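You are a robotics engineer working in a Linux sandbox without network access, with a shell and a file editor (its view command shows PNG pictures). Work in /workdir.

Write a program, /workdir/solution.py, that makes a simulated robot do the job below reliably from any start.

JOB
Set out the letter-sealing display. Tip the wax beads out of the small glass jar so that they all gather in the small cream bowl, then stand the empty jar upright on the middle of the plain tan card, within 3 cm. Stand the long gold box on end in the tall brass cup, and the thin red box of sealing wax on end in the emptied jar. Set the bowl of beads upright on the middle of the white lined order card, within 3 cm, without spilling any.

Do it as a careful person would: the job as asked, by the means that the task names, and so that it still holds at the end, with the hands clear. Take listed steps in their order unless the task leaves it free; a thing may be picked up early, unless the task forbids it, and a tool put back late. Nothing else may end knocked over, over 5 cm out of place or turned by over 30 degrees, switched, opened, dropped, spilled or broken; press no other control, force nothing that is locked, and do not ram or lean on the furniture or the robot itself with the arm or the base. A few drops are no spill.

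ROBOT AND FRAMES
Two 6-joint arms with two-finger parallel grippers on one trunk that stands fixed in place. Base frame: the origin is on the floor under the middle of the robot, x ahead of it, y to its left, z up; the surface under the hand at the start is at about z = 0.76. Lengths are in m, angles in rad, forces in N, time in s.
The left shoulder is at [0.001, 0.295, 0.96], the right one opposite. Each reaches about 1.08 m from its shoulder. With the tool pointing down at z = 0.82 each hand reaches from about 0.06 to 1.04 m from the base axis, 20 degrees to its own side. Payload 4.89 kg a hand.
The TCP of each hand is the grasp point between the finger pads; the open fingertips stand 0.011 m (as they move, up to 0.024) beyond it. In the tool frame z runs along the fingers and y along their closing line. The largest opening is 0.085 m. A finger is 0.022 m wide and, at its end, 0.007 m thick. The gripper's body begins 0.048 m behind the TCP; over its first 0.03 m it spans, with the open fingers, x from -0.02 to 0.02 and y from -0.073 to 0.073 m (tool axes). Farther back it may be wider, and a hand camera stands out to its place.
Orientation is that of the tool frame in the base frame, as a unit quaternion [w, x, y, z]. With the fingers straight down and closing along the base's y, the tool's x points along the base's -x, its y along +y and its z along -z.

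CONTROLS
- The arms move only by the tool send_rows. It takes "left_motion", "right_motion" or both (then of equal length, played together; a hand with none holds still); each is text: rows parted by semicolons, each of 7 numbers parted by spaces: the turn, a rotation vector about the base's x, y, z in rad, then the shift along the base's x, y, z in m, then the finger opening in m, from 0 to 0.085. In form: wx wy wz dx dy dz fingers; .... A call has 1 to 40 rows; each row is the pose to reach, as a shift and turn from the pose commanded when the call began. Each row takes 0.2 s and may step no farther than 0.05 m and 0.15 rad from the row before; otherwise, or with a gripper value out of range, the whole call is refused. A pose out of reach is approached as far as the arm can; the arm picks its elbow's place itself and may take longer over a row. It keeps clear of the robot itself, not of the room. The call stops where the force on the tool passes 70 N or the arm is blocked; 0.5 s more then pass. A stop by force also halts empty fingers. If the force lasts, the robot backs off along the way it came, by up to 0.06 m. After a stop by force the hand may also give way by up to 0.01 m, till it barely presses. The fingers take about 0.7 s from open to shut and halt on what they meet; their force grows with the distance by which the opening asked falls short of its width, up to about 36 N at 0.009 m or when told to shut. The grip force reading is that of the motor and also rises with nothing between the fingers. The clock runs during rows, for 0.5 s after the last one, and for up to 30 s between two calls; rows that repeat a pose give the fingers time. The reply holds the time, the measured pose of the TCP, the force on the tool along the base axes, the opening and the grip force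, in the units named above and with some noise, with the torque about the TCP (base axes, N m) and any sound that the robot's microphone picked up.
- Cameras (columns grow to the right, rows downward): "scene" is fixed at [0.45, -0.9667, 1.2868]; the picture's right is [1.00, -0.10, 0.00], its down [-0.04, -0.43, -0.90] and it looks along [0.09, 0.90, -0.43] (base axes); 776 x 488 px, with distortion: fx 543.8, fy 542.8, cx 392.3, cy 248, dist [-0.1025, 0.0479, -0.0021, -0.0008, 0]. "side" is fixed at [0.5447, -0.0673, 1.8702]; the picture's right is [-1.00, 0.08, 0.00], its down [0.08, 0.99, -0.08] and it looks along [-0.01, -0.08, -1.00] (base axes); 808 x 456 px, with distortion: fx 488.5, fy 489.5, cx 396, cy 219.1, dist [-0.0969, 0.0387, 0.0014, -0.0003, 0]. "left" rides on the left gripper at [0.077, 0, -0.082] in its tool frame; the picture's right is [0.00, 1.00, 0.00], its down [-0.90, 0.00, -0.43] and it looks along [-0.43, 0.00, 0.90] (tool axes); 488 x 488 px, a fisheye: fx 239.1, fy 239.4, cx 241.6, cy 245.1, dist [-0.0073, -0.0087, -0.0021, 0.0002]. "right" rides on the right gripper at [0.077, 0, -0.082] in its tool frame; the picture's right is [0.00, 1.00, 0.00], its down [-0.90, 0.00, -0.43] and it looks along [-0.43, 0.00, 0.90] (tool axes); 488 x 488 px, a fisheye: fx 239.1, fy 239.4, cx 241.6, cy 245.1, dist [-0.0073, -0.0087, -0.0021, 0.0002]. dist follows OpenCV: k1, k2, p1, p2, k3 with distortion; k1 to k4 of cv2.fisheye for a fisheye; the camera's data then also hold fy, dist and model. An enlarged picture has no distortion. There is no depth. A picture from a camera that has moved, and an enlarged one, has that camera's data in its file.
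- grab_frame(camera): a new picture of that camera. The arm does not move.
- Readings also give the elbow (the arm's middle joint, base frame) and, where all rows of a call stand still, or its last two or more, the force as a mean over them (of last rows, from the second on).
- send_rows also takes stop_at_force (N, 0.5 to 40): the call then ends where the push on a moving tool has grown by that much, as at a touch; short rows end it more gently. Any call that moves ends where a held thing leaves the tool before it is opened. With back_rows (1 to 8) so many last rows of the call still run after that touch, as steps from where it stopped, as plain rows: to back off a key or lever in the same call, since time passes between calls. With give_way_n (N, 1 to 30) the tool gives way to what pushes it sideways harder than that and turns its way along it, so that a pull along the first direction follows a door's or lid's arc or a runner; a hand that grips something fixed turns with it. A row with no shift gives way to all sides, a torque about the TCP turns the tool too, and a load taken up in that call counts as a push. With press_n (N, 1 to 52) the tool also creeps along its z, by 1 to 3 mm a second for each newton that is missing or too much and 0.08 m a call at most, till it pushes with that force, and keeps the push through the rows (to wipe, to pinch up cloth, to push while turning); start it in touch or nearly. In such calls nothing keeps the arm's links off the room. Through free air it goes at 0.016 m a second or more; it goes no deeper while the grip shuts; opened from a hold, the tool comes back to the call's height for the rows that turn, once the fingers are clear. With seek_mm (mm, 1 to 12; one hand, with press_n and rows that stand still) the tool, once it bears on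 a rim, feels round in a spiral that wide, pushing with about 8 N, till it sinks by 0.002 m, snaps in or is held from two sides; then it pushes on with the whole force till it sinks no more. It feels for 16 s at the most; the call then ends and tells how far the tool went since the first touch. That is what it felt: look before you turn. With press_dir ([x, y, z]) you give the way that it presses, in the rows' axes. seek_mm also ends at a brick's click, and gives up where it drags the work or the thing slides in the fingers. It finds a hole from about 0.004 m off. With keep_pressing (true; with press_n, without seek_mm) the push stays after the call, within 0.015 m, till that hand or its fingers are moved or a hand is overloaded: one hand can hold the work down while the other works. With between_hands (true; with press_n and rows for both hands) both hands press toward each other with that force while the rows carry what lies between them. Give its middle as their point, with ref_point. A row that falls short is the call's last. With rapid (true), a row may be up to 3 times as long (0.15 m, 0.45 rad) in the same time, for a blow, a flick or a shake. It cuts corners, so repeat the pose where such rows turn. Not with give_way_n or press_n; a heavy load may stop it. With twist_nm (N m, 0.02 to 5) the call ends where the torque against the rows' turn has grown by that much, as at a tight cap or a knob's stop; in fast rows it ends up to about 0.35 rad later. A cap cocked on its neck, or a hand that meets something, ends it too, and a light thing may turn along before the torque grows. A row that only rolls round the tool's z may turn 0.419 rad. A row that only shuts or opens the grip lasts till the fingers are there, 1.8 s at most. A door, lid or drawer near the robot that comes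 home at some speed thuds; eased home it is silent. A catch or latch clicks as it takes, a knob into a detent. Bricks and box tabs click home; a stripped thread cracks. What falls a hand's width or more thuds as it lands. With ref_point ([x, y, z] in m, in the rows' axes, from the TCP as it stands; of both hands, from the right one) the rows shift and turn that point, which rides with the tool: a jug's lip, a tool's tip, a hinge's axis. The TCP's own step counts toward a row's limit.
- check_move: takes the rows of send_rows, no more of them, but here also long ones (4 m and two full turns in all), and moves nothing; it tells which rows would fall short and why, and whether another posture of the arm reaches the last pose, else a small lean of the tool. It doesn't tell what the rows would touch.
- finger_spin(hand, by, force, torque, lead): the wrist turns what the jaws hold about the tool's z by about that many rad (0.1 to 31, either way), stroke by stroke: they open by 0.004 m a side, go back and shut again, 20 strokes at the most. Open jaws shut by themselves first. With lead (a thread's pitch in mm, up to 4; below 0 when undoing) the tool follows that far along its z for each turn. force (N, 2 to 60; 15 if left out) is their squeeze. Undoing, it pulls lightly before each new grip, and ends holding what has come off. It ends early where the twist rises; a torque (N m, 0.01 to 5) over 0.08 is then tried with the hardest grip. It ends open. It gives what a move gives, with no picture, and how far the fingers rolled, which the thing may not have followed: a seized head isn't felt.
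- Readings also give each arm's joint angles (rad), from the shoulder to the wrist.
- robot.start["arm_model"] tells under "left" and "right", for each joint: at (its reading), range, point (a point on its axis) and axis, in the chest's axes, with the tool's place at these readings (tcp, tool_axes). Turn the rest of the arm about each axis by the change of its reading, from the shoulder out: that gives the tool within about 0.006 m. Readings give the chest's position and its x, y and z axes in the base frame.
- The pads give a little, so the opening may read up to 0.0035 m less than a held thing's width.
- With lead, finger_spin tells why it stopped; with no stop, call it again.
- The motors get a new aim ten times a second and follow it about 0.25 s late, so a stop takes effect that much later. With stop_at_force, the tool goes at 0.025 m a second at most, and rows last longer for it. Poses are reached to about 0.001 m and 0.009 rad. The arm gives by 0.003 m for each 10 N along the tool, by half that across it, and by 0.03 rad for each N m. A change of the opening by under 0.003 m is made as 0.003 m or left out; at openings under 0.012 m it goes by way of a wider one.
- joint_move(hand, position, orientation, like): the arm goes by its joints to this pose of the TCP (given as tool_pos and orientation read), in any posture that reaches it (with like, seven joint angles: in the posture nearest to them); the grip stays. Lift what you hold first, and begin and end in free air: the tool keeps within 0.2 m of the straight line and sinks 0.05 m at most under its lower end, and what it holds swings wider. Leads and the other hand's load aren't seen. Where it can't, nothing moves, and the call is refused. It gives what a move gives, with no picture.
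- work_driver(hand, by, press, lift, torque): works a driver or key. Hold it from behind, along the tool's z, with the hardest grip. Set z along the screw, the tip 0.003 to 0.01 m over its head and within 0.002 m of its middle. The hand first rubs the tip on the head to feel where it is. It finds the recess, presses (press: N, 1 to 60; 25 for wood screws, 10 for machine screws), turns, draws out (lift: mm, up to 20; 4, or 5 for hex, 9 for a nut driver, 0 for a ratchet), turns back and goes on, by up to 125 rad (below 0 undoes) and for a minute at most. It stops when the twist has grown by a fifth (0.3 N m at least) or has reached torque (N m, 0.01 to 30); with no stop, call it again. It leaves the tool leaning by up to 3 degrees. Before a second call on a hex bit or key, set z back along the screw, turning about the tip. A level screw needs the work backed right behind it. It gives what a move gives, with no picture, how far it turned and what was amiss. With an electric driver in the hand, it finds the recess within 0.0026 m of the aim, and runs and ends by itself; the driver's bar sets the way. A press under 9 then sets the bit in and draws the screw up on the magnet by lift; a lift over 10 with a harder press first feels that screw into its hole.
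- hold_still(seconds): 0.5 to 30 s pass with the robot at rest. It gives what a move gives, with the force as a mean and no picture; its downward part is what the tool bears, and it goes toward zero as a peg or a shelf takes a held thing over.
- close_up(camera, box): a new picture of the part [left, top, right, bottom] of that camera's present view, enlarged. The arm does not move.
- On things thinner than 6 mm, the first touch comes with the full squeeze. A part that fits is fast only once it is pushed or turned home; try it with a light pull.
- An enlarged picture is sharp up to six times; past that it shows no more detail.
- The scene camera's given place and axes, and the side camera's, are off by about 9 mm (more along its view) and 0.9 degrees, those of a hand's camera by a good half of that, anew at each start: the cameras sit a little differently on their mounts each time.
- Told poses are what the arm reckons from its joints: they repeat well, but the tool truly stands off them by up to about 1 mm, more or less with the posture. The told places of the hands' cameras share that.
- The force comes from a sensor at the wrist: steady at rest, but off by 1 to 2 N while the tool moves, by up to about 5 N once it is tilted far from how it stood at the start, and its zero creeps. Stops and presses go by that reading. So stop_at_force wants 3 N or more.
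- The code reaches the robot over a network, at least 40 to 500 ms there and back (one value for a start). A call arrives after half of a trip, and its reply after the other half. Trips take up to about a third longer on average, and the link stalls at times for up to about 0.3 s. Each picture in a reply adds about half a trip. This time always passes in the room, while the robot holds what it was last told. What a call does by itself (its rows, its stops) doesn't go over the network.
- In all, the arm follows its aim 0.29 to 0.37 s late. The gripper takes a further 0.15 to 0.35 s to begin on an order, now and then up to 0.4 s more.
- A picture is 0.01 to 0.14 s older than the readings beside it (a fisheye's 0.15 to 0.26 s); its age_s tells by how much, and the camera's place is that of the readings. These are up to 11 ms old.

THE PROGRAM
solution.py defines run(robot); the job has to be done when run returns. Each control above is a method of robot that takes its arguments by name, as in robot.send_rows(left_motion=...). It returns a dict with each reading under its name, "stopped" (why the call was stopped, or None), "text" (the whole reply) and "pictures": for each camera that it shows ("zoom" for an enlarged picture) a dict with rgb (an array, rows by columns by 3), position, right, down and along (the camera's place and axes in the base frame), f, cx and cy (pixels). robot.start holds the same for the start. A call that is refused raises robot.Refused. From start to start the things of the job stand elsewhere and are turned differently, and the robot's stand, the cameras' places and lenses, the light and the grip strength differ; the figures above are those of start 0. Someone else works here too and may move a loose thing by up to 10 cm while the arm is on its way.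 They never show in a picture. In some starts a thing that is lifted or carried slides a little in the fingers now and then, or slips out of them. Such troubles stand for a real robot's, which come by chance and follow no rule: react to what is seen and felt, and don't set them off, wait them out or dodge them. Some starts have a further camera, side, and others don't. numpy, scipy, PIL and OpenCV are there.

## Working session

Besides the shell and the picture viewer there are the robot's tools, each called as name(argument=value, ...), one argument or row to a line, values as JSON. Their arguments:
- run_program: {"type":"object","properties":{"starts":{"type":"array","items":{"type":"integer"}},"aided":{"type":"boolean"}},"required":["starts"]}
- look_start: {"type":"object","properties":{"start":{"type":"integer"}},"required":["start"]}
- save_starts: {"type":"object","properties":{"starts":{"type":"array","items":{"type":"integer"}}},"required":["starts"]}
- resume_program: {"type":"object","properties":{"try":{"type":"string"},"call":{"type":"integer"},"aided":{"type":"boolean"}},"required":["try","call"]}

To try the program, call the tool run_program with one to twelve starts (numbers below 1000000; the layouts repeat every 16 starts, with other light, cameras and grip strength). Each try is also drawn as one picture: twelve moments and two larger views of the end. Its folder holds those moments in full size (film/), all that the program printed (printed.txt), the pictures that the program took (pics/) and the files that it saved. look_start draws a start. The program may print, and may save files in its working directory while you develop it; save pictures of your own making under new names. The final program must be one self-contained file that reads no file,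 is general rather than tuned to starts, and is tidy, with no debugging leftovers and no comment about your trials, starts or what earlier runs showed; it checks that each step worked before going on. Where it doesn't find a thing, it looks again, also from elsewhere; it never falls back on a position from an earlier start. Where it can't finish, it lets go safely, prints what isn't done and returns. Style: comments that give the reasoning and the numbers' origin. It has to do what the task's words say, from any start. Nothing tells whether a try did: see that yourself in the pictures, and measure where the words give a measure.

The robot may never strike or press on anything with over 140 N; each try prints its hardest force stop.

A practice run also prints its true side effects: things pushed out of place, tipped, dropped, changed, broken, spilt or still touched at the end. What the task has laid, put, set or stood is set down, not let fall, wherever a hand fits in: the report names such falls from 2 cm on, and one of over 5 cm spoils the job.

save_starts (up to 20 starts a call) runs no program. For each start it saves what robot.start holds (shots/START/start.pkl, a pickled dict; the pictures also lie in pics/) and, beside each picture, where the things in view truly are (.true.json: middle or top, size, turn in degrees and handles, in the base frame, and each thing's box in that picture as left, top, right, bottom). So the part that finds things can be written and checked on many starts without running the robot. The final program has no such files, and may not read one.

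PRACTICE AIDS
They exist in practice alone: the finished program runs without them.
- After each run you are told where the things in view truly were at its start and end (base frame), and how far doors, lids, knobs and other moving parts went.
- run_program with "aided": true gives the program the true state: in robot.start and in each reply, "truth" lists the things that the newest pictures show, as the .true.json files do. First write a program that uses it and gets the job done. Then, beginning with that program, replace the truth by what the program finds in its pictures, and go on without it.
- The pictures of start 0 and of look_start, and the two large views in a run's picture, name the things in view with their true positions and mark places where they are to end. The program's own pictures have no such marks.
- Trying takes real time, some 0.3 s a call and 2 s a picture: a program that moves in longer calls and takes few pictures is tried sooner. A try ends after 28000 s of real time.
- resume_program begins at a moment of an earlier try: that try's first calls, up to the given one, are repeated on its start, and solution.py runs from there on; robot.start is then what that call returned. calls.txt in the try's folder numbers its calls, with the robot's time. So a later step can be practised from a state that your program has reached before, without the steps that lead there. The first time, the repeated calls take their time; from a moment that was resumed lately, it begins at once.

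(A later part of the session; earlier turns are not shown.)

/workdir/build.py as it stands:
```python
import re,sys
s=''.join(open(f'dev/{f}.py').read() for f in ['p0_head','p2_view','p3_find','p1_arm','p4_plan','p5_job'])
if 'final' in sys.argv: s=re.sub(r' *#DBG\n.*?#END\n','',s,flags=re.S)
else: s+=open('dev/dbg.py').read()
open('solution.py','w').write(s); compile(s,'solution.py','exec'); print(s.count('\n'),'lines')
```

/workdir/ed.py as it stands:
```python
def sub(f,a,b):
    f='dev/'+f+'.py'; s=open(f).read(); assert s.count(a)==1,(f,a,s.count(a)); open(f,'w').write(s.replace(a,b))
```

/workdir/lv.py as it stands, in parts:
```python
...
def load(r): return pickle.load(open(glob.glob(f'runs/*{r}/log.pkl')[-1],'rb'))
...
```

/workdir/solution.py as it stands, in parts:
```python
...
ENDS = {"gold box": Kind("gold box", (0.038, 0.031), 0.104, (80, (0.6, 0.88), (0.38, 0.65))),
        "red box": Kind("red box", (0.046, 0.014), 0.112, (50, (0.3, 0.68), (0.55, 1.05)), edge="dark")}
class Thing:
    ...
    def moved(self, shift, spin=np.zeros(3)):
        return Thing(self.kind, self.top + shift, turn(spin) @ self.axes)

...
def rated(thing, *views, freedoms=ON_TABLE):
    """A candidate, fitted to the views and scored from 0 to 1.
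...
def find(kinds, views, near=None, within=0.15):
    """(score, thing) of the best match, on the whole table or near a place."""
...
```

```bash
cd /workdir; python - <<'E'
import pickle,re
R=pickle.load(open('/workdir/t65_0.pkl','rb'))+pickle.load(open('/workdir/t65_1.pkl','rb'))
def poured(folder):
    for l in open('runs/%s/log.txt'%folder):
        if 'beads jar' in l: return int(l[1:].split()[0])
    return 9999
x=sorted([r for r in R if r[:2]==('red box',False) and r[5]>=poured(r[4])],key=lambda r:-max(r[2:4])); print(len(x))
for r in x[:12]: print('   %.2f %.2f'%r[2:4],*r[4:])
x=sorted([r for r in R if r[:2]==('red box',True)],key=lambda r:max(r[2:4])); print(len(x))
for r in x[:8]: print('   %.2f %.2f'%r[2:4],*r[4:])
x=sorted([r for r in R if r[:2]==('gold box',True)],key=lambda r:max(r[2:4])); print(len(x))
for r in x[8:20]: print('   %.2f %.2f'%r[2:4],*r[4:])
E
```

```text
85
   0.21 0.25 029_start175 109
   0.00 0.00 025_start128 104
   0.00 0.00 025_start130 104
   0.00 0.00 025_start132 104
   0.00 0.00 025_start134 109
   0.00 0.00 025_start136 103
   0.00 0.00 025_start138 113
   0.00 0.00 026_start139 104
   0.00 0.00 026_start141 103
   0.00 0.00 026_start143 104
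   0.00 0.00 026_start145 104
   0.00 0.00 026_start147 104
134
   0.38 0.42 033_start211 226
   0.59 0.58 033_start211 230
   0.78 0.78 033_start207 184
   0.83 0.45 025_start130 198
   0.61 0.83 026_start140 240
   0.44 0.83 033_start211 222
   0.89 0.86 025_start134 182
   0.89 0.66 025_start138 185
152
   1.00 1.00 025_start128 142
   1.00 1.00 025_start128 232
   1.00 1.00 025_start130 160
   1.00 1.00 025_start130 234
   1.00 1.00 025_start132 160
   1.00 1.00 025_start132 234
   1.00 1.00 025_start134 144
   1.00 1.00 025_start134 221
   1.00 1.00 025_start136 158
   1.00 1.00 025_start136 235
   1.00 1.00 025_start138 147
   1.00 1.00 025_start138 221
```

```bash
cd /workdir; python - <<'E'
from ed import sub
sub('p5_job','''            score, end = find([ENDS[other]], [view], self.things[vessel].top, 0.03)
''','''            score, end = find([ENDS[other]], [view], self.things[vessel].top, 0.03)
            if 0.3 < score < 0.5:
                # The jar's rim runs close to the box's short edges and may catch the fit; start again beside it.
                score = max(rated(end.moved(shift * end.axes[:, 0]), view)[0] for shift in (-0.004, 0.004))
''')
E
cp -r dev bak/12; python build.py; python -m pyflakes solution.py 2>&1 | head
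```

```text
1856 lines
python3.13: No module named pyflakes
```

run_program(
  starts=[204,216,217,218,219,220,221,222,223,224,225,226],
  aided=false,
)

```text
start 204: the program ran to its end; ended at 500 s after 252 calls; force stops 0; side effects: none; picture: runs/034_start204/film.png
truly, at the start (base frame, m): wax bead jar middle [0.277, -0.183, 0.802], turned 46.0 degrees; small bowl middle [0.291, -0.044, 0.784], turned 16.0 degrees; kraft card middle [0.5, 0.08, 0.76], turned -93.0 degrees; gold sticker box middle [0.817, 0.133, 0.775], turned -92.0 degrees; brass cup top [0.974, -0.027, 0.764], turned -90.0 degrees; sealing wax box middle [0.812, 0.172, 0.783], turned -90.0 degrees; bead jar top [0.277, -0.183, 0.764], turned 46.0 degrees; order card middle [0.7, -0.155, 0.76], turned -88.0 degrees; paste pot lid middle [0.77, -0.45, 0.787], turned -90.0 degrees; small print middle [0.694, -0.32, 0.761], its own corners [[0.625, -0.278, 0.76], [0.628, -0.367, 0.76], [0.763, -0.363, 0.76], [0.76, -0.273, 0.76]], 100% lying open; paste pot middle [0.77, -0.45, 0.775], turned -90.0 degrees; backing card middle [0.54, -0.31, 0.761], turned -92.0 degrees; postal scale middle [0.615, -0.55, 0.769], turned -90.0 degrees; sticker pack middle [0.582, 0.282, 0.825], turned -90.0 degrees; water jug middle [0.925, -0.455, 0.865], turned -90.0 degrees; sticker pack middle [0.609, 0.284, 0.822], turned -90.0 degrees
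truly, at the end (base frame, m): wax bead jar middle [0.5, 0.08, 0.803], turned -15.0 degrees; small bowl middle [0.7, -0.154, 0.785], turned -33.0 degrees; kraft card middle [0.5, 0.08, 0.76], turned -93.0 degrees; gold sticker box middle [0.981, -0.026, 0.814], turned 89.0 degrees; brass cup top [0.974, -0.027, 0.764], turned -90.0 degrees; sealing wax box middle [0.501, 0.079, 0.819], turned 162.0 degrees; bead jar top [0.5, 0.08, 0.765], turned -15.0 degrees; order card middle [0.7, -0.155, 0.76], turned -88.0 degrees; wrapping cloth middle [0.339, -0.531, 0.76], its own corners [[0.183, -0.372, 0.761], [0.181, -0.675, 0.761], [0.485, -0.683, 0.761], [0.487, -0.381, 0.761]], 100% lying open; postal scale tare button middle [0.529, -0.605, 0.779], slid to -0.0 (shut 0.0, open 0.002); sticker pack middle [0.496, 0.295, 0.817], turned -90.0 degrees; sticker pack middle [0.524, 0.3, 0.819], turned -90.0 degrees; sticker pack middle [0.538, 0.305, 0.821], turned -90.0 degrees; sticker pack middle [0.552, 0.313, 0.817], turned -90.0 degrees
truly, parts that move: postal scale tare button slides from 0 (shut) to 2 (open) mm: -0 at the start, -0 to -0 on the way, -0 at the end; stamp frame slides from 0 (shut) to 14 (open) mm: -0 at the start, -0 to -0 on the way, -0 at the end

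start 216: the program ran to its end; ended at 537 s after 253 calls; force stops 0; side effects: none; picture: runs/034_start216/film.png
truly, at the start (base frame, m): wax bead jar middle [0.342, -0.199, 0.802], turned 172.0 degrees; small bowl middle [0.321, 0.051, 0.784], turned 69.0 degrees; kraft card middle [0.5, 0.08, 0.76], turned -93.0 degrees; gold sticker box middle [0.817, 0.133, 0.775], turned -92.0 degrees; brass cup top [0.974, -0.027, 0.764], turned -90.0 degrees; sealing wax box middle [0.812, 0.172, 0.783], turned -90.0 degrees; bead jar top [0.342, -0.199, 0.764], turned 172.0 degrees; order card middle [0.7, -0.155, 0.76], turned -88.0 degrees; sticker pack middle [0.524, 0.3, 0.819], turned -90.0 degrees; sticker pack middle [0.538, 0.305, 0.821], turned -90.0 degrees; sticker pack middle [0.582, 0.282, 0.825], turned -90.0 degrees; sticker pack middle [0.496, 0.295, 0.817], turned -90.0 degrees; ink pad middle [0.54, -0.18, 0.768], turned -90.0 degrees; sticker pack middle [0.566, 0.298, 0.817], turned -90.0 degrees; sticker pack middle [0.552, 0.313, 0.817], turned -90.0 degrees; sticker pack middle [0.609, 0.284, 0.822], turned -90.0 degrees
truly, at the end (base frame, m): wax bead jar middle [0.5, 0.082, 0.803], turned 70.0 degrees; small bowl middle [0.699, -0.153, 0.785], turned 21.0 degrees; kraft card middle [0.5, 0.08, 0.76], turned -93.0 degrees; gold sticker box middle [0.981, -0.026, 0.814], turned 90.0 degrees; brass cup top [0.974, -0.027, 0.764], turned -90.0 degrees; sealing wax box middle [0.502, 0.082, 0.819], turned 162.0 degrees; bead jar top [0.5, 0.082, 0.765], turned 70.0 degrees; order card middle [0.7, -0.155, 0.76], turned -88.0 degrees; wrapping cloth middle [0.339, -0.531, 0.76], its own corners [[0.183, -0.372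, 0.761], [0.181, -0.675, 0.761], [0.485, -0.683, 0.761], [0.487, -0.381, 0.761]], 100% lying open; postal scale tare button middle [0.529, -0.605, 0.779], slid to -0.0 (shut 0.0, open 0.002); sticker pack middle [0.496, 0.295, 0.817], turned -90.0 degrees; sticker pack middle [0.524, 0.3, 0.819], turned -90.0 degrees; sticker pack middle [0.538, 0.305, 0.821], turned -90.0 degrees; sticker pack middle [0.552, 0.313, 0.817], turned -90.0 degrees
truly, parts that move: stamp frame slides from 0 (shut) to 14 (open) mm: -0 at the start, -0 to -0 on the way, -0 at the end; postal scale tare button slides from 0 (shut) to 2 (open) mm: -0 at the start, -0 to -0 on the way, -0 at the end

start 217: the program ran to its end; ended at 450 s after 246 calls; force stops 0; side effects: none; picture: runs/034_start217/film.png
truly, at the start (base frame, m): wax bead jar middle [0.392, -0.202, 0.802], turned -23.0 degrees; small bowl middle [0.421, -0.02, 0.784], turned -84.0 degrees; kraft card middle [0.55, 0.08, 0.76], turned -93.0 degrees; gold sticker box middle [0.867, 0.133, 0.775], turned -92.0 degrees; brass cup top [1.024, -0.027, 0.764], turned -90.0 degrees; sealing wax box middle [0.862, 0.172, 0.783], turned -90.0 degrees; bead jar top [0.392, -0.202, 0.764], turned -23.0 degrees; order card middle [0.75, -0.155, 0.76], turned -88.0 degrees; ink pad middle [0.59, -0.18, 0.768], turned -90.0 degrees; backing card middle [0.59, -0.31, 0.761], turned -92.0 degrees; small print middle [0.744, -0.32, 0.761], its own corners [[0.675, -0.278, 0.76], [0.678, -0.367, 0.76], [0.813, -0.363, 0.76], [0.81, -0.273, 0.76]], 100% lying open; sticker pack middle [0.632, 0.282, 0.825], turned -90.0 degrees; sticker pack middle [0.546, 0.295, 0.817], turned -90.0 degrees; sticker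 pack middle [0.574, 0.3, 0.819], turned -90.0 degrees; sticker pack middle [0.588, 0.305, 0.821], turned -90.0 degrees; sticker pack middle [0.616, 0.298, 0.817], turned -90.0 degrees
truly, at the end (base frame, m): wax bead jar middle [0.552, 0.08, 0.803], turned -11.0 degrees; small bowl middle [0.751, -0.152, 0.785], turned -119.0 degrees; kraft card middle [0.55, 0.08, 0.76], turned -93.0 degrees; gold sticker box middle [1.027, -0.022, 0.814], turned 138.0 degrees; brass cup top [1.024, -0.027, 0.764], turned -90.0 degrees; sealing wax box middle [0.552, 0.08, 0.819], turned -162.0 degrees; bead jar top [0.552, 0.08, 0.765], turned -11.0 degrees; order card middle [0.75, -0.155, 0.76], turned -88.0 degrees; wrapping cloth middle [0.389, -0.531, 0.76], its own corners [[0.233, -0.372, 0.761], [0.231, -0.675, 0.761], [0.535, -0.683, 0.761], [0.537, -0.381, 0.761]], 100% lying open; postal scale tare button middle [0.579, -0.605, 0.779], slid to -0.0 (shut 0.0, open 0.002); sticker pack middle [0.546, 0.295, 0.817], turned -90.0 degrees
truly, parts that move: stamp frame slides from 0 (shut) to 14 (open) mm: -0 at the start, -0 to -0 on the way, -0 at the end; postal scale tare button slides from 0 (shut) to 2 (open) mm: -0 at the start, -0 to -0 on the way, -0 at the end

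start 218: the program ran to its end; ended at 502 s after 262 calls; force stops 0; side effects: none; picture: runs/034_start218/film.png
truly, at the start (base frame, m): wax bead jar middle [0.308, -0.352, 0.802], turned -57.0 degrees; small bowl middle [0.456, -0.149, 0.784], turned -84.0 degrees; kraft card middle [0.55, -0.02, 0.76], turned -93.0 degrees; gold sticker box middle [0.866, -0.015, 0.775], turned -2.0 degrees; brass cup top [1.024, -0.127, 0.764], turned -90.0 degrees; sealing wax box middle [0.862, 0.072, 0.783], turned -90.0 degrees; bead jar top [0.308, -0.352, 0.764], turned -57.0 degrees; order card middle [0.75, -0.255, 0.76], turned -88.0 degrees; sticker pack middle [0.632, 0.182, 0.825], turned -90.0 degrees; sticker pack middle [0.546, 0.195, 0.817], turned -90.0 degrees; sticker pack middle [0.574, 0.2, 0.819], turned -90.0 degrees; sticker pack middle [0.588, 0.205, 0.821], turned -90.0 degrees; sticker pack middle [0.616, 0.198, 0.817], turned -90.0 degrees; sticker pack middle [0.659, 0.184, 0.822], turned -90.0 degrees; sticker pack middle [0.602, 0.213, 0.817], turned -90.0 degrees; sticker pack middle [0.645, 0.195, 0.819], turned -90.0 degrees
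truly, at the end (base frame, m): wax bead jar middle [0.551, -0.02, 0.803], turned -60.0 degrees; small bowl middle [0.75, -0.256, 0.785], turned -78.0 degrees; kraft card middle [0.55, -0.02, 0.76], turned -93.0 degrees; gold sticker box middle [1.031, -0.126, 0.814], turned 102.0 degrees; brass cup top [1.024, -0.127, 0.764], turned -90.0 degrees; sealing wax box middle [0.552, -0.02, 0.819], turned -150.0 degrees; bead jar top [0.551, -0.02, 0.765], turned -60.0 degrees; order card middle [0.75, -0.255, 0.76], turned -88.0 degrees; wrapping cloth middle [0.389, -0.631, 0.76], its own corners [[0.233, -0.472, 0.761], [0.231, -0.775, 0.761], [0.535, -0.783, 0.761], [0.537, -0.481, 0.761]], 100% lying open
truly, parts that move: stamp frame slides from 0 (shut) to 14 (open) mm: -0 at the start, -0 to -0 on the way, -0 at the end; postal scale tare button slides from 0 (shut) to 2 (open) mm: -0 at the start, -0 to -0 on the way, -0 at the end; top pink notebook cover turns from 0 (shut) to 180 (open) degrees: -0 at the start, -0 to -0 on the way, -0 at the end
Mishap: the gold box isn't where it was

start 219: the program ran to its end; ended at 469 s after 239 calls; force stops 0; side effects: none; picture: runs/034_start219/film.png
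truly, at the start (base frame, m): wax bead jar middle [0.387, -0.345, 0.802], turned 152.0 degrees; small bowl middle [0.344, -0.031, 0.784], turned 66.0 degrees; kraft card middle [0.5, 0.03, 0.76], turned -93.0 degrees; gold sticker box middle [0.81, -0.04, 0.775], turned 176.0 degrees; brass cup top [0.974, -0.077, 0.764], turned -90.0 degrees; sealing wax box middle [0.812, 0.122, 0.783], turned -90.0 degrees; bead jar top [0.387, -0.345, 0.764], turned 152.0 degrees; order card middle [0.7, -0.205, 0.76], turned -88.0 degrees; sticker pack middle [0.582, 0.232, 0.825], turned -90.0 degrees; sticker pack middle [0.609, 0.234, 0.822], turned -90.0 degrees; sticker pack middle [0.538, 0.255, 0.821], turned -90.0 degrees; sticker pack middle [0.524, 0.25, 0.819], turned -90.0 degrees; sticker pack middle [0.595, 0.245, 0.819], turned -90.0 degrees; sticker pack middle [0.566, 0.248, 0.817], turned -90.0 degrees; sticker pack middle [0.496, 0.245, 0.817], turned -90.0 degrees; sticker pack middle [0.552, 0.263, 0.817], turned -90.0 degrees
truly, at the end (base frame, m): wax bead jar middle [0.5, 0.03, 0.803], turned 159.0 degrees; small bowl middle [0.7, -0.204, 0.785], turned 31.0 degrees; kraft card middle [0.5, 0.03, 0.76], turned -93.0 degrees; gold sticker box middle [0.981, -0.081, 0.814], turned 66.0 degrees; brass cup top [0.974, -0.077, 0.764], turned -90.0 degrees; sealing wax box middle [0.501, 0.03, 0.819], turned 162.0 degrees; bead jar top [0.5, 0.03, 0.765], turned 159.0 degrees; order card middle [0.7, -0.205, 0.76], turned -88.0 degrees; wrapping cloth middle [0.339, -0.581, 0.76], its own corners [[0.183, -0.422, 0.761], [0.181, -0.725, 0.761], [0.485, -0.733, 0.761], [0.487, -0.431, 0.761]], 100% lying open; postal scale tare button middle [0.529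, -0.655, 0.779], slid to -0.0 (shut 0.0, open 0.002)
truly, parts that move: stamp frame slides from 0 (shut) to 14 (open) mm: -0 at the start, -0 to -0 on the way, -0 at the end; postal scale tare button slides from 0 (shut) to 2 (open) mm: -0 at the start, -0 to -0 on the way, -0 at the end; top pink notebook cover turns from 0 (shut) to 180 (open) degrees: -0 at the start, -0 to -0 on the way, -0 at the end

start 220: the program ran to its end; ended at 507 s after 252 calls; force stops 0; side effects: none; picture: runs/034_start220/film.png
truly, at the start (base frame, m): wax bead jar middle [0.277, -0.183, 0.802], turned 46.0 degrees; small bowl middle [0.291, -0.044, 0.784], turned 16.0 degrees; kraft card middle [0.5, 0.08, 0.76], turned -93.0 degrees; gold sticker box middle [0.817, 0.133, 0.775], turned -92.0 degrees; brass cup top [0.974, -0.027, 0.764], turned -90.0 degrees; sealing wax box middle [0.812, 0.172, 0.783], turned -90.0 degrees; bead jar top [0.277, -0.183, 0.764], turned 46.0 degrees; order card middle [0.7, -0.155, 0.76], turned -88.0 degrees; sticker pack middle [0.582, 0.282, 0.825], turned -90.0 degrees; sticker pack middle [0.524, 0.3, 0.819], turned -90.0 degrees; sticker pack middle [0.538, 0.305, 0.821], turned -90.0 degrees; sticker pack middle [0.496, 0.295, 0.817], turned -90.0 degrees; sticker pack middle [0.566, 0.298, 0.817], turned -90.0 degrees; sticker pack middle [0.609, 0.284, 0.822], turned -90.0 degrees; sticker pack middle [0.595, 0.295, 0.819], turned -90.0 degrees; sticker pack middle [0.552, 0.313, 0.817], turned -90.0 degrees
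truly, at the end (base frame, m): wax bead jar middle [0.501, 0.08, 0.803], turned -18.0 degrees; small bowl middle [0.699, -0.155, 0.785], turned -32.0 degrees; kraft card middle [0.5, 0.08, 0.76], turned -93.0 degrees; gold sticker box middle [0.977, -0.023, 0.814], turned 137.0 degrees; brass cup top [0.974, -0.027, 0.764], turned -90.0 degrees; sealing wax box middle [0.502, 0.079, 0.819], turned 162.0 degrees; bead jar top [0.501, 0.08, 0.765], turned -18.0 degrees; order card middle [0.7, -0.155, 0.76], turned -88.0 degrees; wrapping cloth middle [0.339, -0.531, 0.76], its own corners [[0.183, -0.372, 0.761], [0.181, -0.675, 0.761], [0.485, -0.683, 0.761], [0.487, -0.381, 0.761]], 100% lying open; sticker pack middle [0.496, 0.295, 0.817], turned -90.0 degrees; sticker pack middle [0.524, 0.3, 0.819], turned -90.0 degrees; sticker pack middle [0.538, 0.305, 0.821], turned -90.0 degrees; sticker pack middle [0.552, 0.313, 0.817], turned -90.0 degrees
truly, parts that move: stamp frame slides from 0 (shut) to 14 (open) mm: -0 at the start, -0 to -0 on the way, -0 at the end; postal scale tare button slides from 0 (shut) to 2 (open) mm: -0 at the start, -0 to -0 on the way, -0 at the end

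start 221: the program ran to its end; ended at 459 s after 247 calls; force stops 0; side effects: none; picture: runs/034_start221/film.png
truly, at the start (base frame, m): wax bead jar middle [0.266, -0.093, 0.802], turned 160.0 degrees; small bowl middle [0.38, -0.084, 0.784], turned -2.0 degrees; kraft card middle [0.5, 0.08, 0.76], turned -93.0 degrees; gold sticker box middle [0.817, 0.133, 0.775], turned -92.0 degrees; brass cup top [0.974, -0.027, 0.764], turned -90.0 degrees; sealing wax box middle [0.812, 0.172, 0.783], turned -90.0 degrees; bead jar top [0.266, -0.093, 0.764], turned 160.0 degrees; order card middle [0.7, -0.155, 0.76], turned -88.0 degrees; sticker pack middle [0.582, 0.282, 0.825], turned -90.0 degrees; sticker pack middle [0.609, 0.284, 0.822], turned -90.0 degrees; sticker pack middle [0.538, 0.305, 0.821], turned -90.0 degrees; sticker pack middle [0.524, 0.3, 0.819], turned -90.0 degrees; sticker pack middle [0.566, 0.298, 0.817], turned -90.0 degrees; sticker pack middle [0.595, 0.295, 0.819], turned -90.0 degrees; sticker pack middle [0.496, 0.295, 0.817], turned -90.0 degrees; sticker pack middle [0.552, 0.313, 0.817], turned -90.0 degrees
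truly, at the end (base frame, m): wax bead jar middle [0.504, 0.08, 0.803], turned 167.0 degrees; small bowl middle [0.701, -0.153, 0.785], turned -27.0 degrees; kraft card middle [0.5, 0.08, 0.76], turned -93.0 degrees; gold sticker box middle [0.983, -0.026, 0.814], turned 90.0 degrees; brass cup top [0.974, -0.027, 0.764], turned -90.0 degrees; sealing wax box middle [0.505, 0.082, 0.819], turned -162.0 degrees; bead jar top [0.504, 0.08, 0.765], turned 167.0 degrees; order card middle [0.7, -0.155, 0.76], turned -88.0 degrees; wrapping cloth middle [0.339, -0.531, 0.76], its own corners [[0.183, -0.372, 0.761], [0.181, -0.675, 0.761], [0.485, -0.683, 0.761], [0.487, -0.381, 0.761]], 100% lying open; sticker pack middle [0.496, 0.295, 0.817], turned -90.0 degrees; sticker pack middle [0.524, 0.3, 0.819], turned -90.0 degrees; sticker pack middle [0.538, 0.305, 0.821], turned -90.0 degrees; sticker pack middle [0.552, 0.313, 0.817], turned -90.0 degrees
truly, parts that move: stamp frame slides from 0 (shut) to 14 (open) mm: -0 at the start, -0 to -0 on the way, -0 at the end; postal scale tare button slides from 0 (shut) to 2 (open) mm: -0 at the start, -0 to -0 on the way, -0 at the end

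start 222: the program ran to its end; ended at 425 s after 228 calls; force stops 0; side effects: none; picture: runs/034_start222/film.png
truly, at the start (base frame, m): wax bead jar middle [0.468, -0.075, 0.802], turned 6.0 degrees; small bowl middle [0.341, -0.002, 0.784], turned -25.0 degrees; kraft card middle [0.55, 0.13, 0.76], turned -93.0 degrees; gold sticker box middle [0.859, 0.02, 0.775], turned -179.0 degrees; brass cup top [0.951, -0.032, 0.764], turned 179.0 degrees; sealing wax box middle [0.862, 0.222, 0.783], turned -90.0 degrees; bead jar top [0.468, -0.075, 0.764], turned 6.0 degrees; order card middle [0.75, -0.105, 0.76], turned -88.0 degrees; sticker pack middle [0.632, 0.332, 0.825], turned -90.0 degrees; sticker pack middle [0.659, 0.334, 0.822], turned -90.0 degrees; sticker pack middle [0.588, 0.355, 0.821], turned -90.0 degrees; sticker pack middle [0.645, 0.345, 0.819], turned -90.0 degrees; sticker pack middle [0.574, 0.35, 0.819], turned -90.0 degrees; sticker pack middle [0.616, 0.348, 0.817], turned -90.0 degrees; sticker pack middle [0.546, 0.345, 0.817], turned -90.0 degrees; sticker pack middle [0.602, 0.363, 0.817], turned -90.0 degrees
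truly, at the end (base frame, m): wax bead jar middle [0.55, 0.128, 0.803], turned 113.0 degrees; small bowl middle [0.75, -0.104, 0.785], turned -60.0 degrees; kraft card middle [0.55, 0.13, 0.76], turned -93.0 degrees; gold sticker box middle [0.957, -0.033, 0.814], turned 90.0 degrees; brass cup top [0.951, -0.032, 0.764], turned 179.0 degrees; sealing wax box middle [0.55, 0.128, 0.819], turned -162.0 degrees; bead jar top [0.55, 0.128, 0.765], turned 113.0 degrees; order card middle [0.75, -0.105, 0.76], turned -88.0 degrees; wrapping cloth middle [0.389, -0.481, 0.76], its own corners [[0.233, -0.322, 0.761], [0.231, -0.625, 0.761], [0.535, -0.633, 0.761], [0.537, -0.331, 0.761]], 100% lying open; sticker pack middle [0.546, 0.345, 0.817], turned -90.0 degrees; sticker pack middle [0.574, 0.35, 0.819], turned -90.0 degrees; postal scale tare button middle [0.579, -0.555, 0.779], slid to -0.0 (shut 0.0, open 0.002); sticker pack middle [0.588, 0.355, 0.821], turned -90.0 degrees; sticker pack middle [0.602, 0.363, 0.817], turned -90.0 degrees
truly, parts that move: postal scale tare button slides from 0 (shut) to 2 (open) mm: -0 at the start, -0 to -0 on the way, -0 at the end; stamp frame slides from 0 (shut) to 14 (open) mm: -0 at the start, -0 to -0 on the way, -0 at the end

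start 223: the program ran to its end; ended at 426 s after 235 calls; force stops 0; side effects: none; picture: runs/034_start223/film.png
truly, at the start (base frame, m): wax bead jar middle [0.402, -0.22, 0.802], turned 37.0 degrees; small bowl middle [0.294, 0.041, 0.784], turned -77.0 degrees; kraft card middle [0.5, 0.13, 0.76], turned -93.0 degrees; gold sticker box middle [0.817, 0.183, 0.775], turned -92.0 degrees; brass cup top [0.974, 0.023, 0.764], turned -90.0 degrees; sealing wax box middle [0.804, 0.065, 0.783], turned -4.0 degrees; bead jar top [0.402, -0.22, 0.764], turned 37.0 degrees; order card middle [0.7, -0.105, 0.76], turned -88.0 degrees; ink pad middle [0.54, -0.13, 0.768], turned -90.0 degrees; backing card middle [0.54, -0.26, 0.761], turned -92.0 degrees; sticker pack middle [0.582, 0.332, 0.825], turned -90.0 degrees; sticker pack middle [0.524, 0.35, 0.819], turned -90.0 degrees; sticker pack middle [0.496, 0.345, 0.817], turned -90.0 degrees; sticker pack middle [0.538, 0.355, 0.821], turned -90.0 degrees; sticker pack middle [0.566, 0.348, 0.817], turned -90.0 degrees; sticker pack middle [0.609, 0.334, 0.822], turned -90.0 degrees
truly, at the end (base frame, m): wax bead jar middle [0.5, 0.13, 0.803], turned 13.0 degrees; small bowl middle [0.7, -0.104, 0.785], turned -124.0 degrees; kraft card middle [0.5, 0.13, 0.76], turned -93.0 degrees; gold sticker box middle [0.98, 0.022, 0.814], turned 102.0 degrees; sealing wax box middle [0.5, 0.129, 0.819], turned -6.0 degrees; bead jar top [0.5, 0.13, 0.765], turned 13.0 degrees; order card middle [0.7, -0.105, 0.76], turned -88.0 degrees; wrapping cloth middle [0.339, -0.481, 0.76], its own corners [[0.183, -0.322, 0.761], [0.181, -0.625, 0.761], [0.485, -0.633, 0.761], [0.487, -0.331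, 0.761]], 100% lying open; sticker pack middle [0.496, 0.345, 0.817], turned -90.0 degrees; sticker pack middle [0.524, 0.35, 0.819], turned -90.0 degrees; postal scale tare button middle [0.529, -0.555, 0.779], slid to -0.0 (shut 0.0, open 0.002); sticker pack middle [0.538, 0.355, 0.821], turned -90.0 degrees; sticker pack middle [0.552, 0.363, 0.817], turned -90.0 degrees; sticker pack middle [0.566, 0.348, 0.817], turned -90.0 degrees; sticker pack middle [0.582, 0.332, 0.825], turned -90.0 degrees; sticker pack middle [0.595, 0.345, 0.819], turned -90.0 degrees
truly, parts that move: stamp frame slides from 0 (shut) to 14 (open) mm: -0 at the start, -0 to -0 on the way, -0 at the end; postal scale tare button slides from 0 (shut) to 2 (open) mm: -0 at the start, -0 to -0 on the way, -0 at the end

start 224: the program ran to its end; ended at 458 s after 273 calls; force stops 0; side effects: none; picture: runs/034_start224/film.png
truly, at the start (base frame, m): wax bead jar middle [0.408, -0.303, 0.802], turned 60.0 degrees; small bowl middle [0.336, -0.167, 0.784], turned 78.0 degrees; kraft card middle [0.55, 0.03, 0.76], turned -93.0 degrees; gold sticker box middle [0.867, 0.083, 0.775], turned -92.0 degrees; brass cup top [1.024, -0.077, 0.764], turned -90.0 degrees; sealing wax box middle [0.887, -0.027, 0.783], turned 8.0 degrees; bead jar top [0.408, -0.303, 0.764], turned 60.0 degrees; order card middle [0.75, -0.205, 0.76], turned -88.0 degrees; sticker pack middle [0.546, 0.245, 0.817], turned -90.0 degrees; sticker pack middle [0.574, 0.25, 0.819], turned -90.0 degrees; sticker pack middle [0.588, 0.255, 0.821], turned -90.0 degrees; sticker pack middle [0.632, 0.232, 0.825], turned -90.0 degrees; sticker pack middle [0.616, 0.248, 0.817],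 turned -90.0 degrees; sticker pack middle [0.602, 0.263, 0.817], turned -90.0 degrees; sticker pack middle [0.659, 0.234, 0.822], turned -90.0 degrees; sticker pack middle [0.645, 0.245, 0.819], turned -90.0 degrees
truly, at the end (base frame, m): wax bead jar middle [0.551, 0.03, 0.803], turned 61.0 degrees; small bowl middle [0.749, -0.203, 0.785], turned 17.0 degrees; kraft card middle [0.55, 0.03, 0.76], turned -93.0 degrees; gold sticker box middle [1.031, -0.076, 0.814], turned 102.0 degrees; brass cup top [1.024, -0.077, 0.764], turned -90.0 degrees; sealing wax box middle [0.552, 0.03, 0.819], turned 30.0 degrees; bead jar top [0.551, 0.03, 0.765], turned 61.0 degrees; order card middle [0.75, -0.205, 0.76], turned -88.0 degrees; wrapping cloth middle [0.389, -0.581, 0.76], its own corners [[0.233, -0.422, 0.761], [0.231, -0.725, 0.761], [0.535, -0.733, 0.761], [0.537, -0.431, 0.761]], 100% lying open
truly, parts that move: stamp frame slides from 0 (shut) to 14 (open) mm: -0 at the start, -0 to -0 on the way, -0 at the end; postal scale tare button slides from 0 (shut) to 2 (open) mm: -0 at the start, -0 to -0 on the way, -0 at the end
Mishap: the right arm stopped: stopped in row 16 (right hand): the held thing left the tool; the commanded pose is now the measured one

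start 225: the program ran to its end; ended at 466 s after 252 calls; force stops 0; side effects: none; picture: runs/034_start225/film.png
truly, at the start (base frame, m): wax bead jar middle [0.372, -0.21, 0.802], turned 49.0 degrees; small bowl middle [0.371, 0.079, 0.784], turned 124.0 degrees; kraft card middle [0.5, 0.08, 0.76], turned -93.0 degrees; gold sticker box middle [0.817, 0.133, 0.775], turned -92.0 degrees; brass cup top [0.974, -0.027, 0.764], turned -90.0 degrees; sealing wax box middle [0.812, 0.172, 0.783], turned -90.0 degrees; bead jar top [0.372, -0.21, 0.764], turned 49.0 degrees; order card middle [0.7, -0.155, 0.76], turned -88.0 degrees; sticker pack middle [0.524, 0.3, 0.819], turned -90.0 degrees; sticker pack middle [0.582, 0.282, 0.825], turned -90.0 degrees; sticker pack middle [0.538, 0.305, 0.821], turned -90.0 degrees; sticker pack middle [0.496, 0.295, 0.817], turned -90.0 degrees; sticker pack middle [0.566, 0.298, 0.817], turned -90.0 degrees; sticker pack middle [0.552, 0.313, 0.817], turned -90.0 degrees; sticker pack middle [0.609, 0.284, 0.822], turned -90.0 degrees; sticker pack middle [0.595, 0.295, 0.819], turned -90.0 degrees
truly, at the end (base frame, m): wax bead jar middle [0.501, 0.075, 0.803], turned 30.0 degrees; small bowl middle [0.701, -0.156, 0.785], turned 84.0 degrees; kraft card middle [0.5, 0.08, 0.76], turned -93.0 degrees; gold sticker box middle [0.98, -0.027, 0.814], turned 89.0 degrees; brass cup top [0.974, -0.027, 0.764], turned -90.0 degrees; sealing wax box middle [0.501, 0.075, 0.819], turned 174.0 degrees; bead jar top [0.501, 0.075, 0.765], turned 30.0 degrees; order card middle [0.7, -0.155, 0.76], turned -88.0 degrees; wrapping cloth middle [0.339, -0.531, 0.76], its own corners [[0.183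, -0.372, 0.761], [0.181, -0.675, 0.761], [0.485, -0.683, 0.761], [0.487, -0.381, 0.761]], 100% lying open; postal scale tare button middle [0.529, -0.605, 0.779], slid to -0.0 (shut 0.0, open 0.002); sticker pack middle [0.496, 0.295, 0.817], turned -90.0 degrees; sticker pack middle [0.524, 0.3, 0.819], turned -90.0 degrees; sticker pack middle [0.538, 0.305, 0.821], turned -90.0 degrees; sticker pack middle [0.552, 0.313, 0.817], turned -90.0 degrees
truly, parts that move: stamp frame slides from 0 (shut) to 14 (open) mm: -0 at the start, -0 to -0 on the way, -0 at the end; wrapping drawer slides from 0 (shut) to 300 (open) mm: 0 at the start, 0 to 0 on the way, 0 at the end; postal scale tare button slides from 0 (shut) to 2 (open) mm: -0 at the start, -0 to -0 on the way, -0 at the end

start 226: the program ran to its end; ended at 453 s after 248 calls; force stops 0; side effects: none; picture: runs/034_start226/film.png
truly, at the start (base frame, m): wax bead jar middle [0.375, -0.347, 0.802], turned -123.0 degrees; small bowl middle [0.337, -0.056, 0.784], turned -24.0 degrees; kraft card middle [0.5, 0.03, 0.76], turned -93.0 degrees; gold sticker box middle [0.817, 0.083, 0.775], turned -92.0 degrees; brass cup top [0.974, -0.077, 0.764], turned -90.0 degrees; sealing wax box middle [0.812, 0.122, 0.783], turned -90.0 degrees; bead jar top [0.375, -0.347, 0.764], turned -123.0 degrees; order card middle [0.7, -0.205, 0.76], turned -88.0 degrees; ink pad middle [0.54, -0.23, 0.768], turned -90.0 degrees; sticker pack middle [0.582, 0.232, 0.825], turned -90.0 degrees; sticker pack middle [0.538, 0.255, 0.821], turned -90.0 degrees; sticker pack middle [0.524, 0.25, 0.819], turned -90.0 degrees; sticker pack middle [0.609, 0.234, 0.822], turned -90.0 degrees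; sticker pack middle [0.566, 0.248, 0.817], turned -90.0 degrees; sticker pack middle [0.496, 0.245, 0.817], turned -90.0 degrees; sticker pack middle [0.595, 0.245, 0.819], turned -90.0 degrees
truly, at the end (base frame, m): wax bead jar middle [0.5, 0.031, 0.803], turned -124.0 degrees; small bowl middle [0.699, -0.205, 0.785], turned -71.0 degrees; kraft card middle [0.5, 0.03, 0.76], turned -93.0 degrees; gold sticker box middle [0.979, -0.076, 0.814], turned 102.0 degrees; brass cup top [0.974, -0.077, 0.764], turned -90.0 degrees; sealing wax box middle [0.5, 0.031, 0.819], turned 162.0 degrees; bead jar top [0.5, 0.031, 0.765], turned -124.0 degrees; order card middle [0.7, -0.205, 0.76], turned -88.0 degrees; wrapping cloth middle [0.339, -0.581, 0.76], its own corners [[0.183, -0.422, 0.761], [0.181, -0.725, 0.761], [0.485, -0.733, 0.761], [0.487, -0.431, 0.761]], 100% lying open; postal scale tare button middle [0.529, -0.655, 0.779], slid to -0.0 (shut 0.0, open 0.002)
truly, parts that move: stamp frame slides from 0 (shut) to 14 (open) mm: -0 at the start, -0 to -0 on the way, -0 at the end; postal scale tare button slides from 0 (shut) to 2 (open) mm: -0 at the start, -0 to -0 on the way, -0 at the end; top pink notebook cover turns from 0 (shut) to 180 (open) degrees: -0 at the start, -0 to -0 on the way, -0 at the end
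```

```bash
cd /workdir; for d in runs/034_*; do echo "== $d"; grep -E 'TROUBLE|SOUND|JAM|shift| seek |mishap' $d/log.txt | cut -c1-170; grep -E ' (found|end) ' $d/log.txt | grep -E 's0\.[0-8]' | cut -c1-120; grep -E ' beads ' $d/log.txt | awk '{printf "%s %s; ", $4, $5}'; echo; done; cat t40.py
```

```text
== runs/034_start204
#115 t247 shift [0.0108 0.0333 0.    ]
#202 t417 end red box NONE s0.66
jar 0.0000; bowl 0.9143; jar 0.2852; 
== runs/034_start216
#116 t261 shift [0.0108 0.0333 0.    ]
#58 t114 found gold box [0.817  0.1339 0.7755] s0.88
jar 0.0000; bowl 0.9043; jar 0.3193; 
== runs/034_start217
#112 t224 shift [0.0125 0.0217 0.    ]
#199 t378 end red box NONE s0.88
jar 0.0000; bowl 0.9247; jar 0.3269; 
== runs/034_start218
#115 t241 TROUBLE the gold box isn't where it was
#120 t251 seek gold box [ 0.8592 -0.0884  0.7755] s0.00
#124 t256 seek gold box [ 0.8592 -0.0884  0.7755] s0.00
#128 t261 seek gold box [ 0.8592 -0.0884  0.7755] s0.00
#132 t266 seek gold box [ 0.8592 -0.0884  0.7755] s0.00
#136 t272 seek gold box [ 0.8592 -0.0884  0.7755] s0.00
#140 t277 seek gold box [ 0.8586 -0.0885  0.7755] s1.00
#257 t492 end red box NONE s0.88
jar 0.0000; bowl 0.9465; jar 0.2795; 
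== runs/034_start219
jar 0.0000; bowl 0.9214; jar 0.2525; 
== runs/034_start220
#115 t249 shift [0.0175 0.0303 0.    ]
#202 t422 end red box NONE s0.78
#247 t497 end red box NONE s0.89
jar 0.0000; bowl 0.9593; jar 0.1871; 
== runs/034_start221
#113 t228 shift [0.0175 0.0303 0.    ]
jar 0.0000; bowl 0.9185; jar 0.3008; 
== runs/034_start222
jar 0.0000; bowl 0.9095; jar 0.2624; 
== runs/034_start223
#230 t417 end red box NONE s0.88
jar 0.0000; bowl 0.9649; jar 0.3174; 
== runs/034_start224
#77 t146 TROUBLE the right arm stopped: stopped in row 16 (right hand): the held thing left the tool; the commanded pose is now the measured one
#79 t147 mishap jar [ 0.3607 -0.238   0.843 ]
#86 t158 seek jar [ 0.3684 -0.2603  0.8025] s1.00
jar 0.0000; bowl 0.8707; jar 0.3259; 
== runs/034_start225
#115 t234 shift [0.0108 0.0333 0.    ]
jar 0.0000; bowl 0.8252; jar 0.3055; 
== runs/034_start226
#115 t231 shift [0.0175 0.0303 0.    ]
jar 0.0000; bowl 0.9180; jar 0.2814; 
import sys,pickle,cv2,numpy as np,glob
ims=[]
for f in sorted(glob.glob('runs/%s_start*/log.pkl'%sys.argv[1])):
    L=pickle.load(open(f,'rb'))
    n=[int(l.split()[0][1:]) for l in open(f[:-3]+'txt') if ' grasp bowl' in l][0]
    e=[e for e in L if e['n']>n and e['what']=='spot' and e['name']=='bowl'][0]
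    im=e['view']['rgb'][...,::-1].astype(np.float32); im=(255*(im/255)**0.7).astype(np.uint8)
    im=cv2.resize(im,(440,440),interpolation=cv2.INTER_AREA)[:380]
    cv2.putText(im,f.split('/')[1][-3:],(5,20),0,0.6,(0,255,255),1); ims.append(im)
while len(ims)%4: ims.append(0*ims[0])
cv2.imwrite('v/a.png',np.vstack([np.hstack(ims[i:i+4]) for i in range(0,len(ims),4)]))
```

```bash
cd /workdir; python t40.py 034; sed -n 8,26p runs/034_start224/log.txt | cut -c1-170
```

```text
#58 t93 grasp jar cost 0.94 right head 108 lean 60 open 0.085 [ 0.4091 -0.3074  0.812 ]
#63 t125 spot jar [ 0.4083 -0.303   0.8025] s1.00
#63 t125 spot bowl [ 0.3365 -0.1666  0.7845] s1.00
#66 t128 spot jar [ 0.4085 -0.3031  0.8025] s1.00
#66 t128 spot bowl [ 0.337  -0.1675  0.7845] s1.00
#68 t134 width 0.0627 26.6
#70 t135 held glass jar [ 0.4084 -0.3027  0.8021]/0 d0.2 turn 0.1
#73 t138 held glass jar [ 0.4082 -0.3031  0.8237]/0 d0.3 turn 0.0
#73 t138 spot bowl [ 0.3375 -0.1692  0.7845] s1.00
#73 t138 aim bowl 0.4467 108.0000
#76 t141 held glass jar [ 0.3697 -0.267   0.8259]/0 d0.3 turn 0.1
#76 t141 spot bowl [ 0.3366 -0.1677  0.7845] s1.00
#77 t146 STOP send_rows stopped in row 16 (right hand): the held thing left the tool; the commanded
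#77 t146 TROUBLE the right arm stopped: stopped in row 16 (right hand): the held thing left the tool; the commanded pose is now the measured one
#79 t147 mishap jar [ 0.3607 -0.238   0.843 ]
#79 t147 width 0.0508 8.7 [ 0.3596 -0.2347  0.854 ]
#81 t150 released 0.0851 0.0850
#86 t158 seek jar [ 0.3684 -0.2603  0.8025] s1.00
#86 t158 grasp jar cost 0.82 right head 120 lean 60 open 0.085 [ 0.3709 -0.2646  0.812 ]
```

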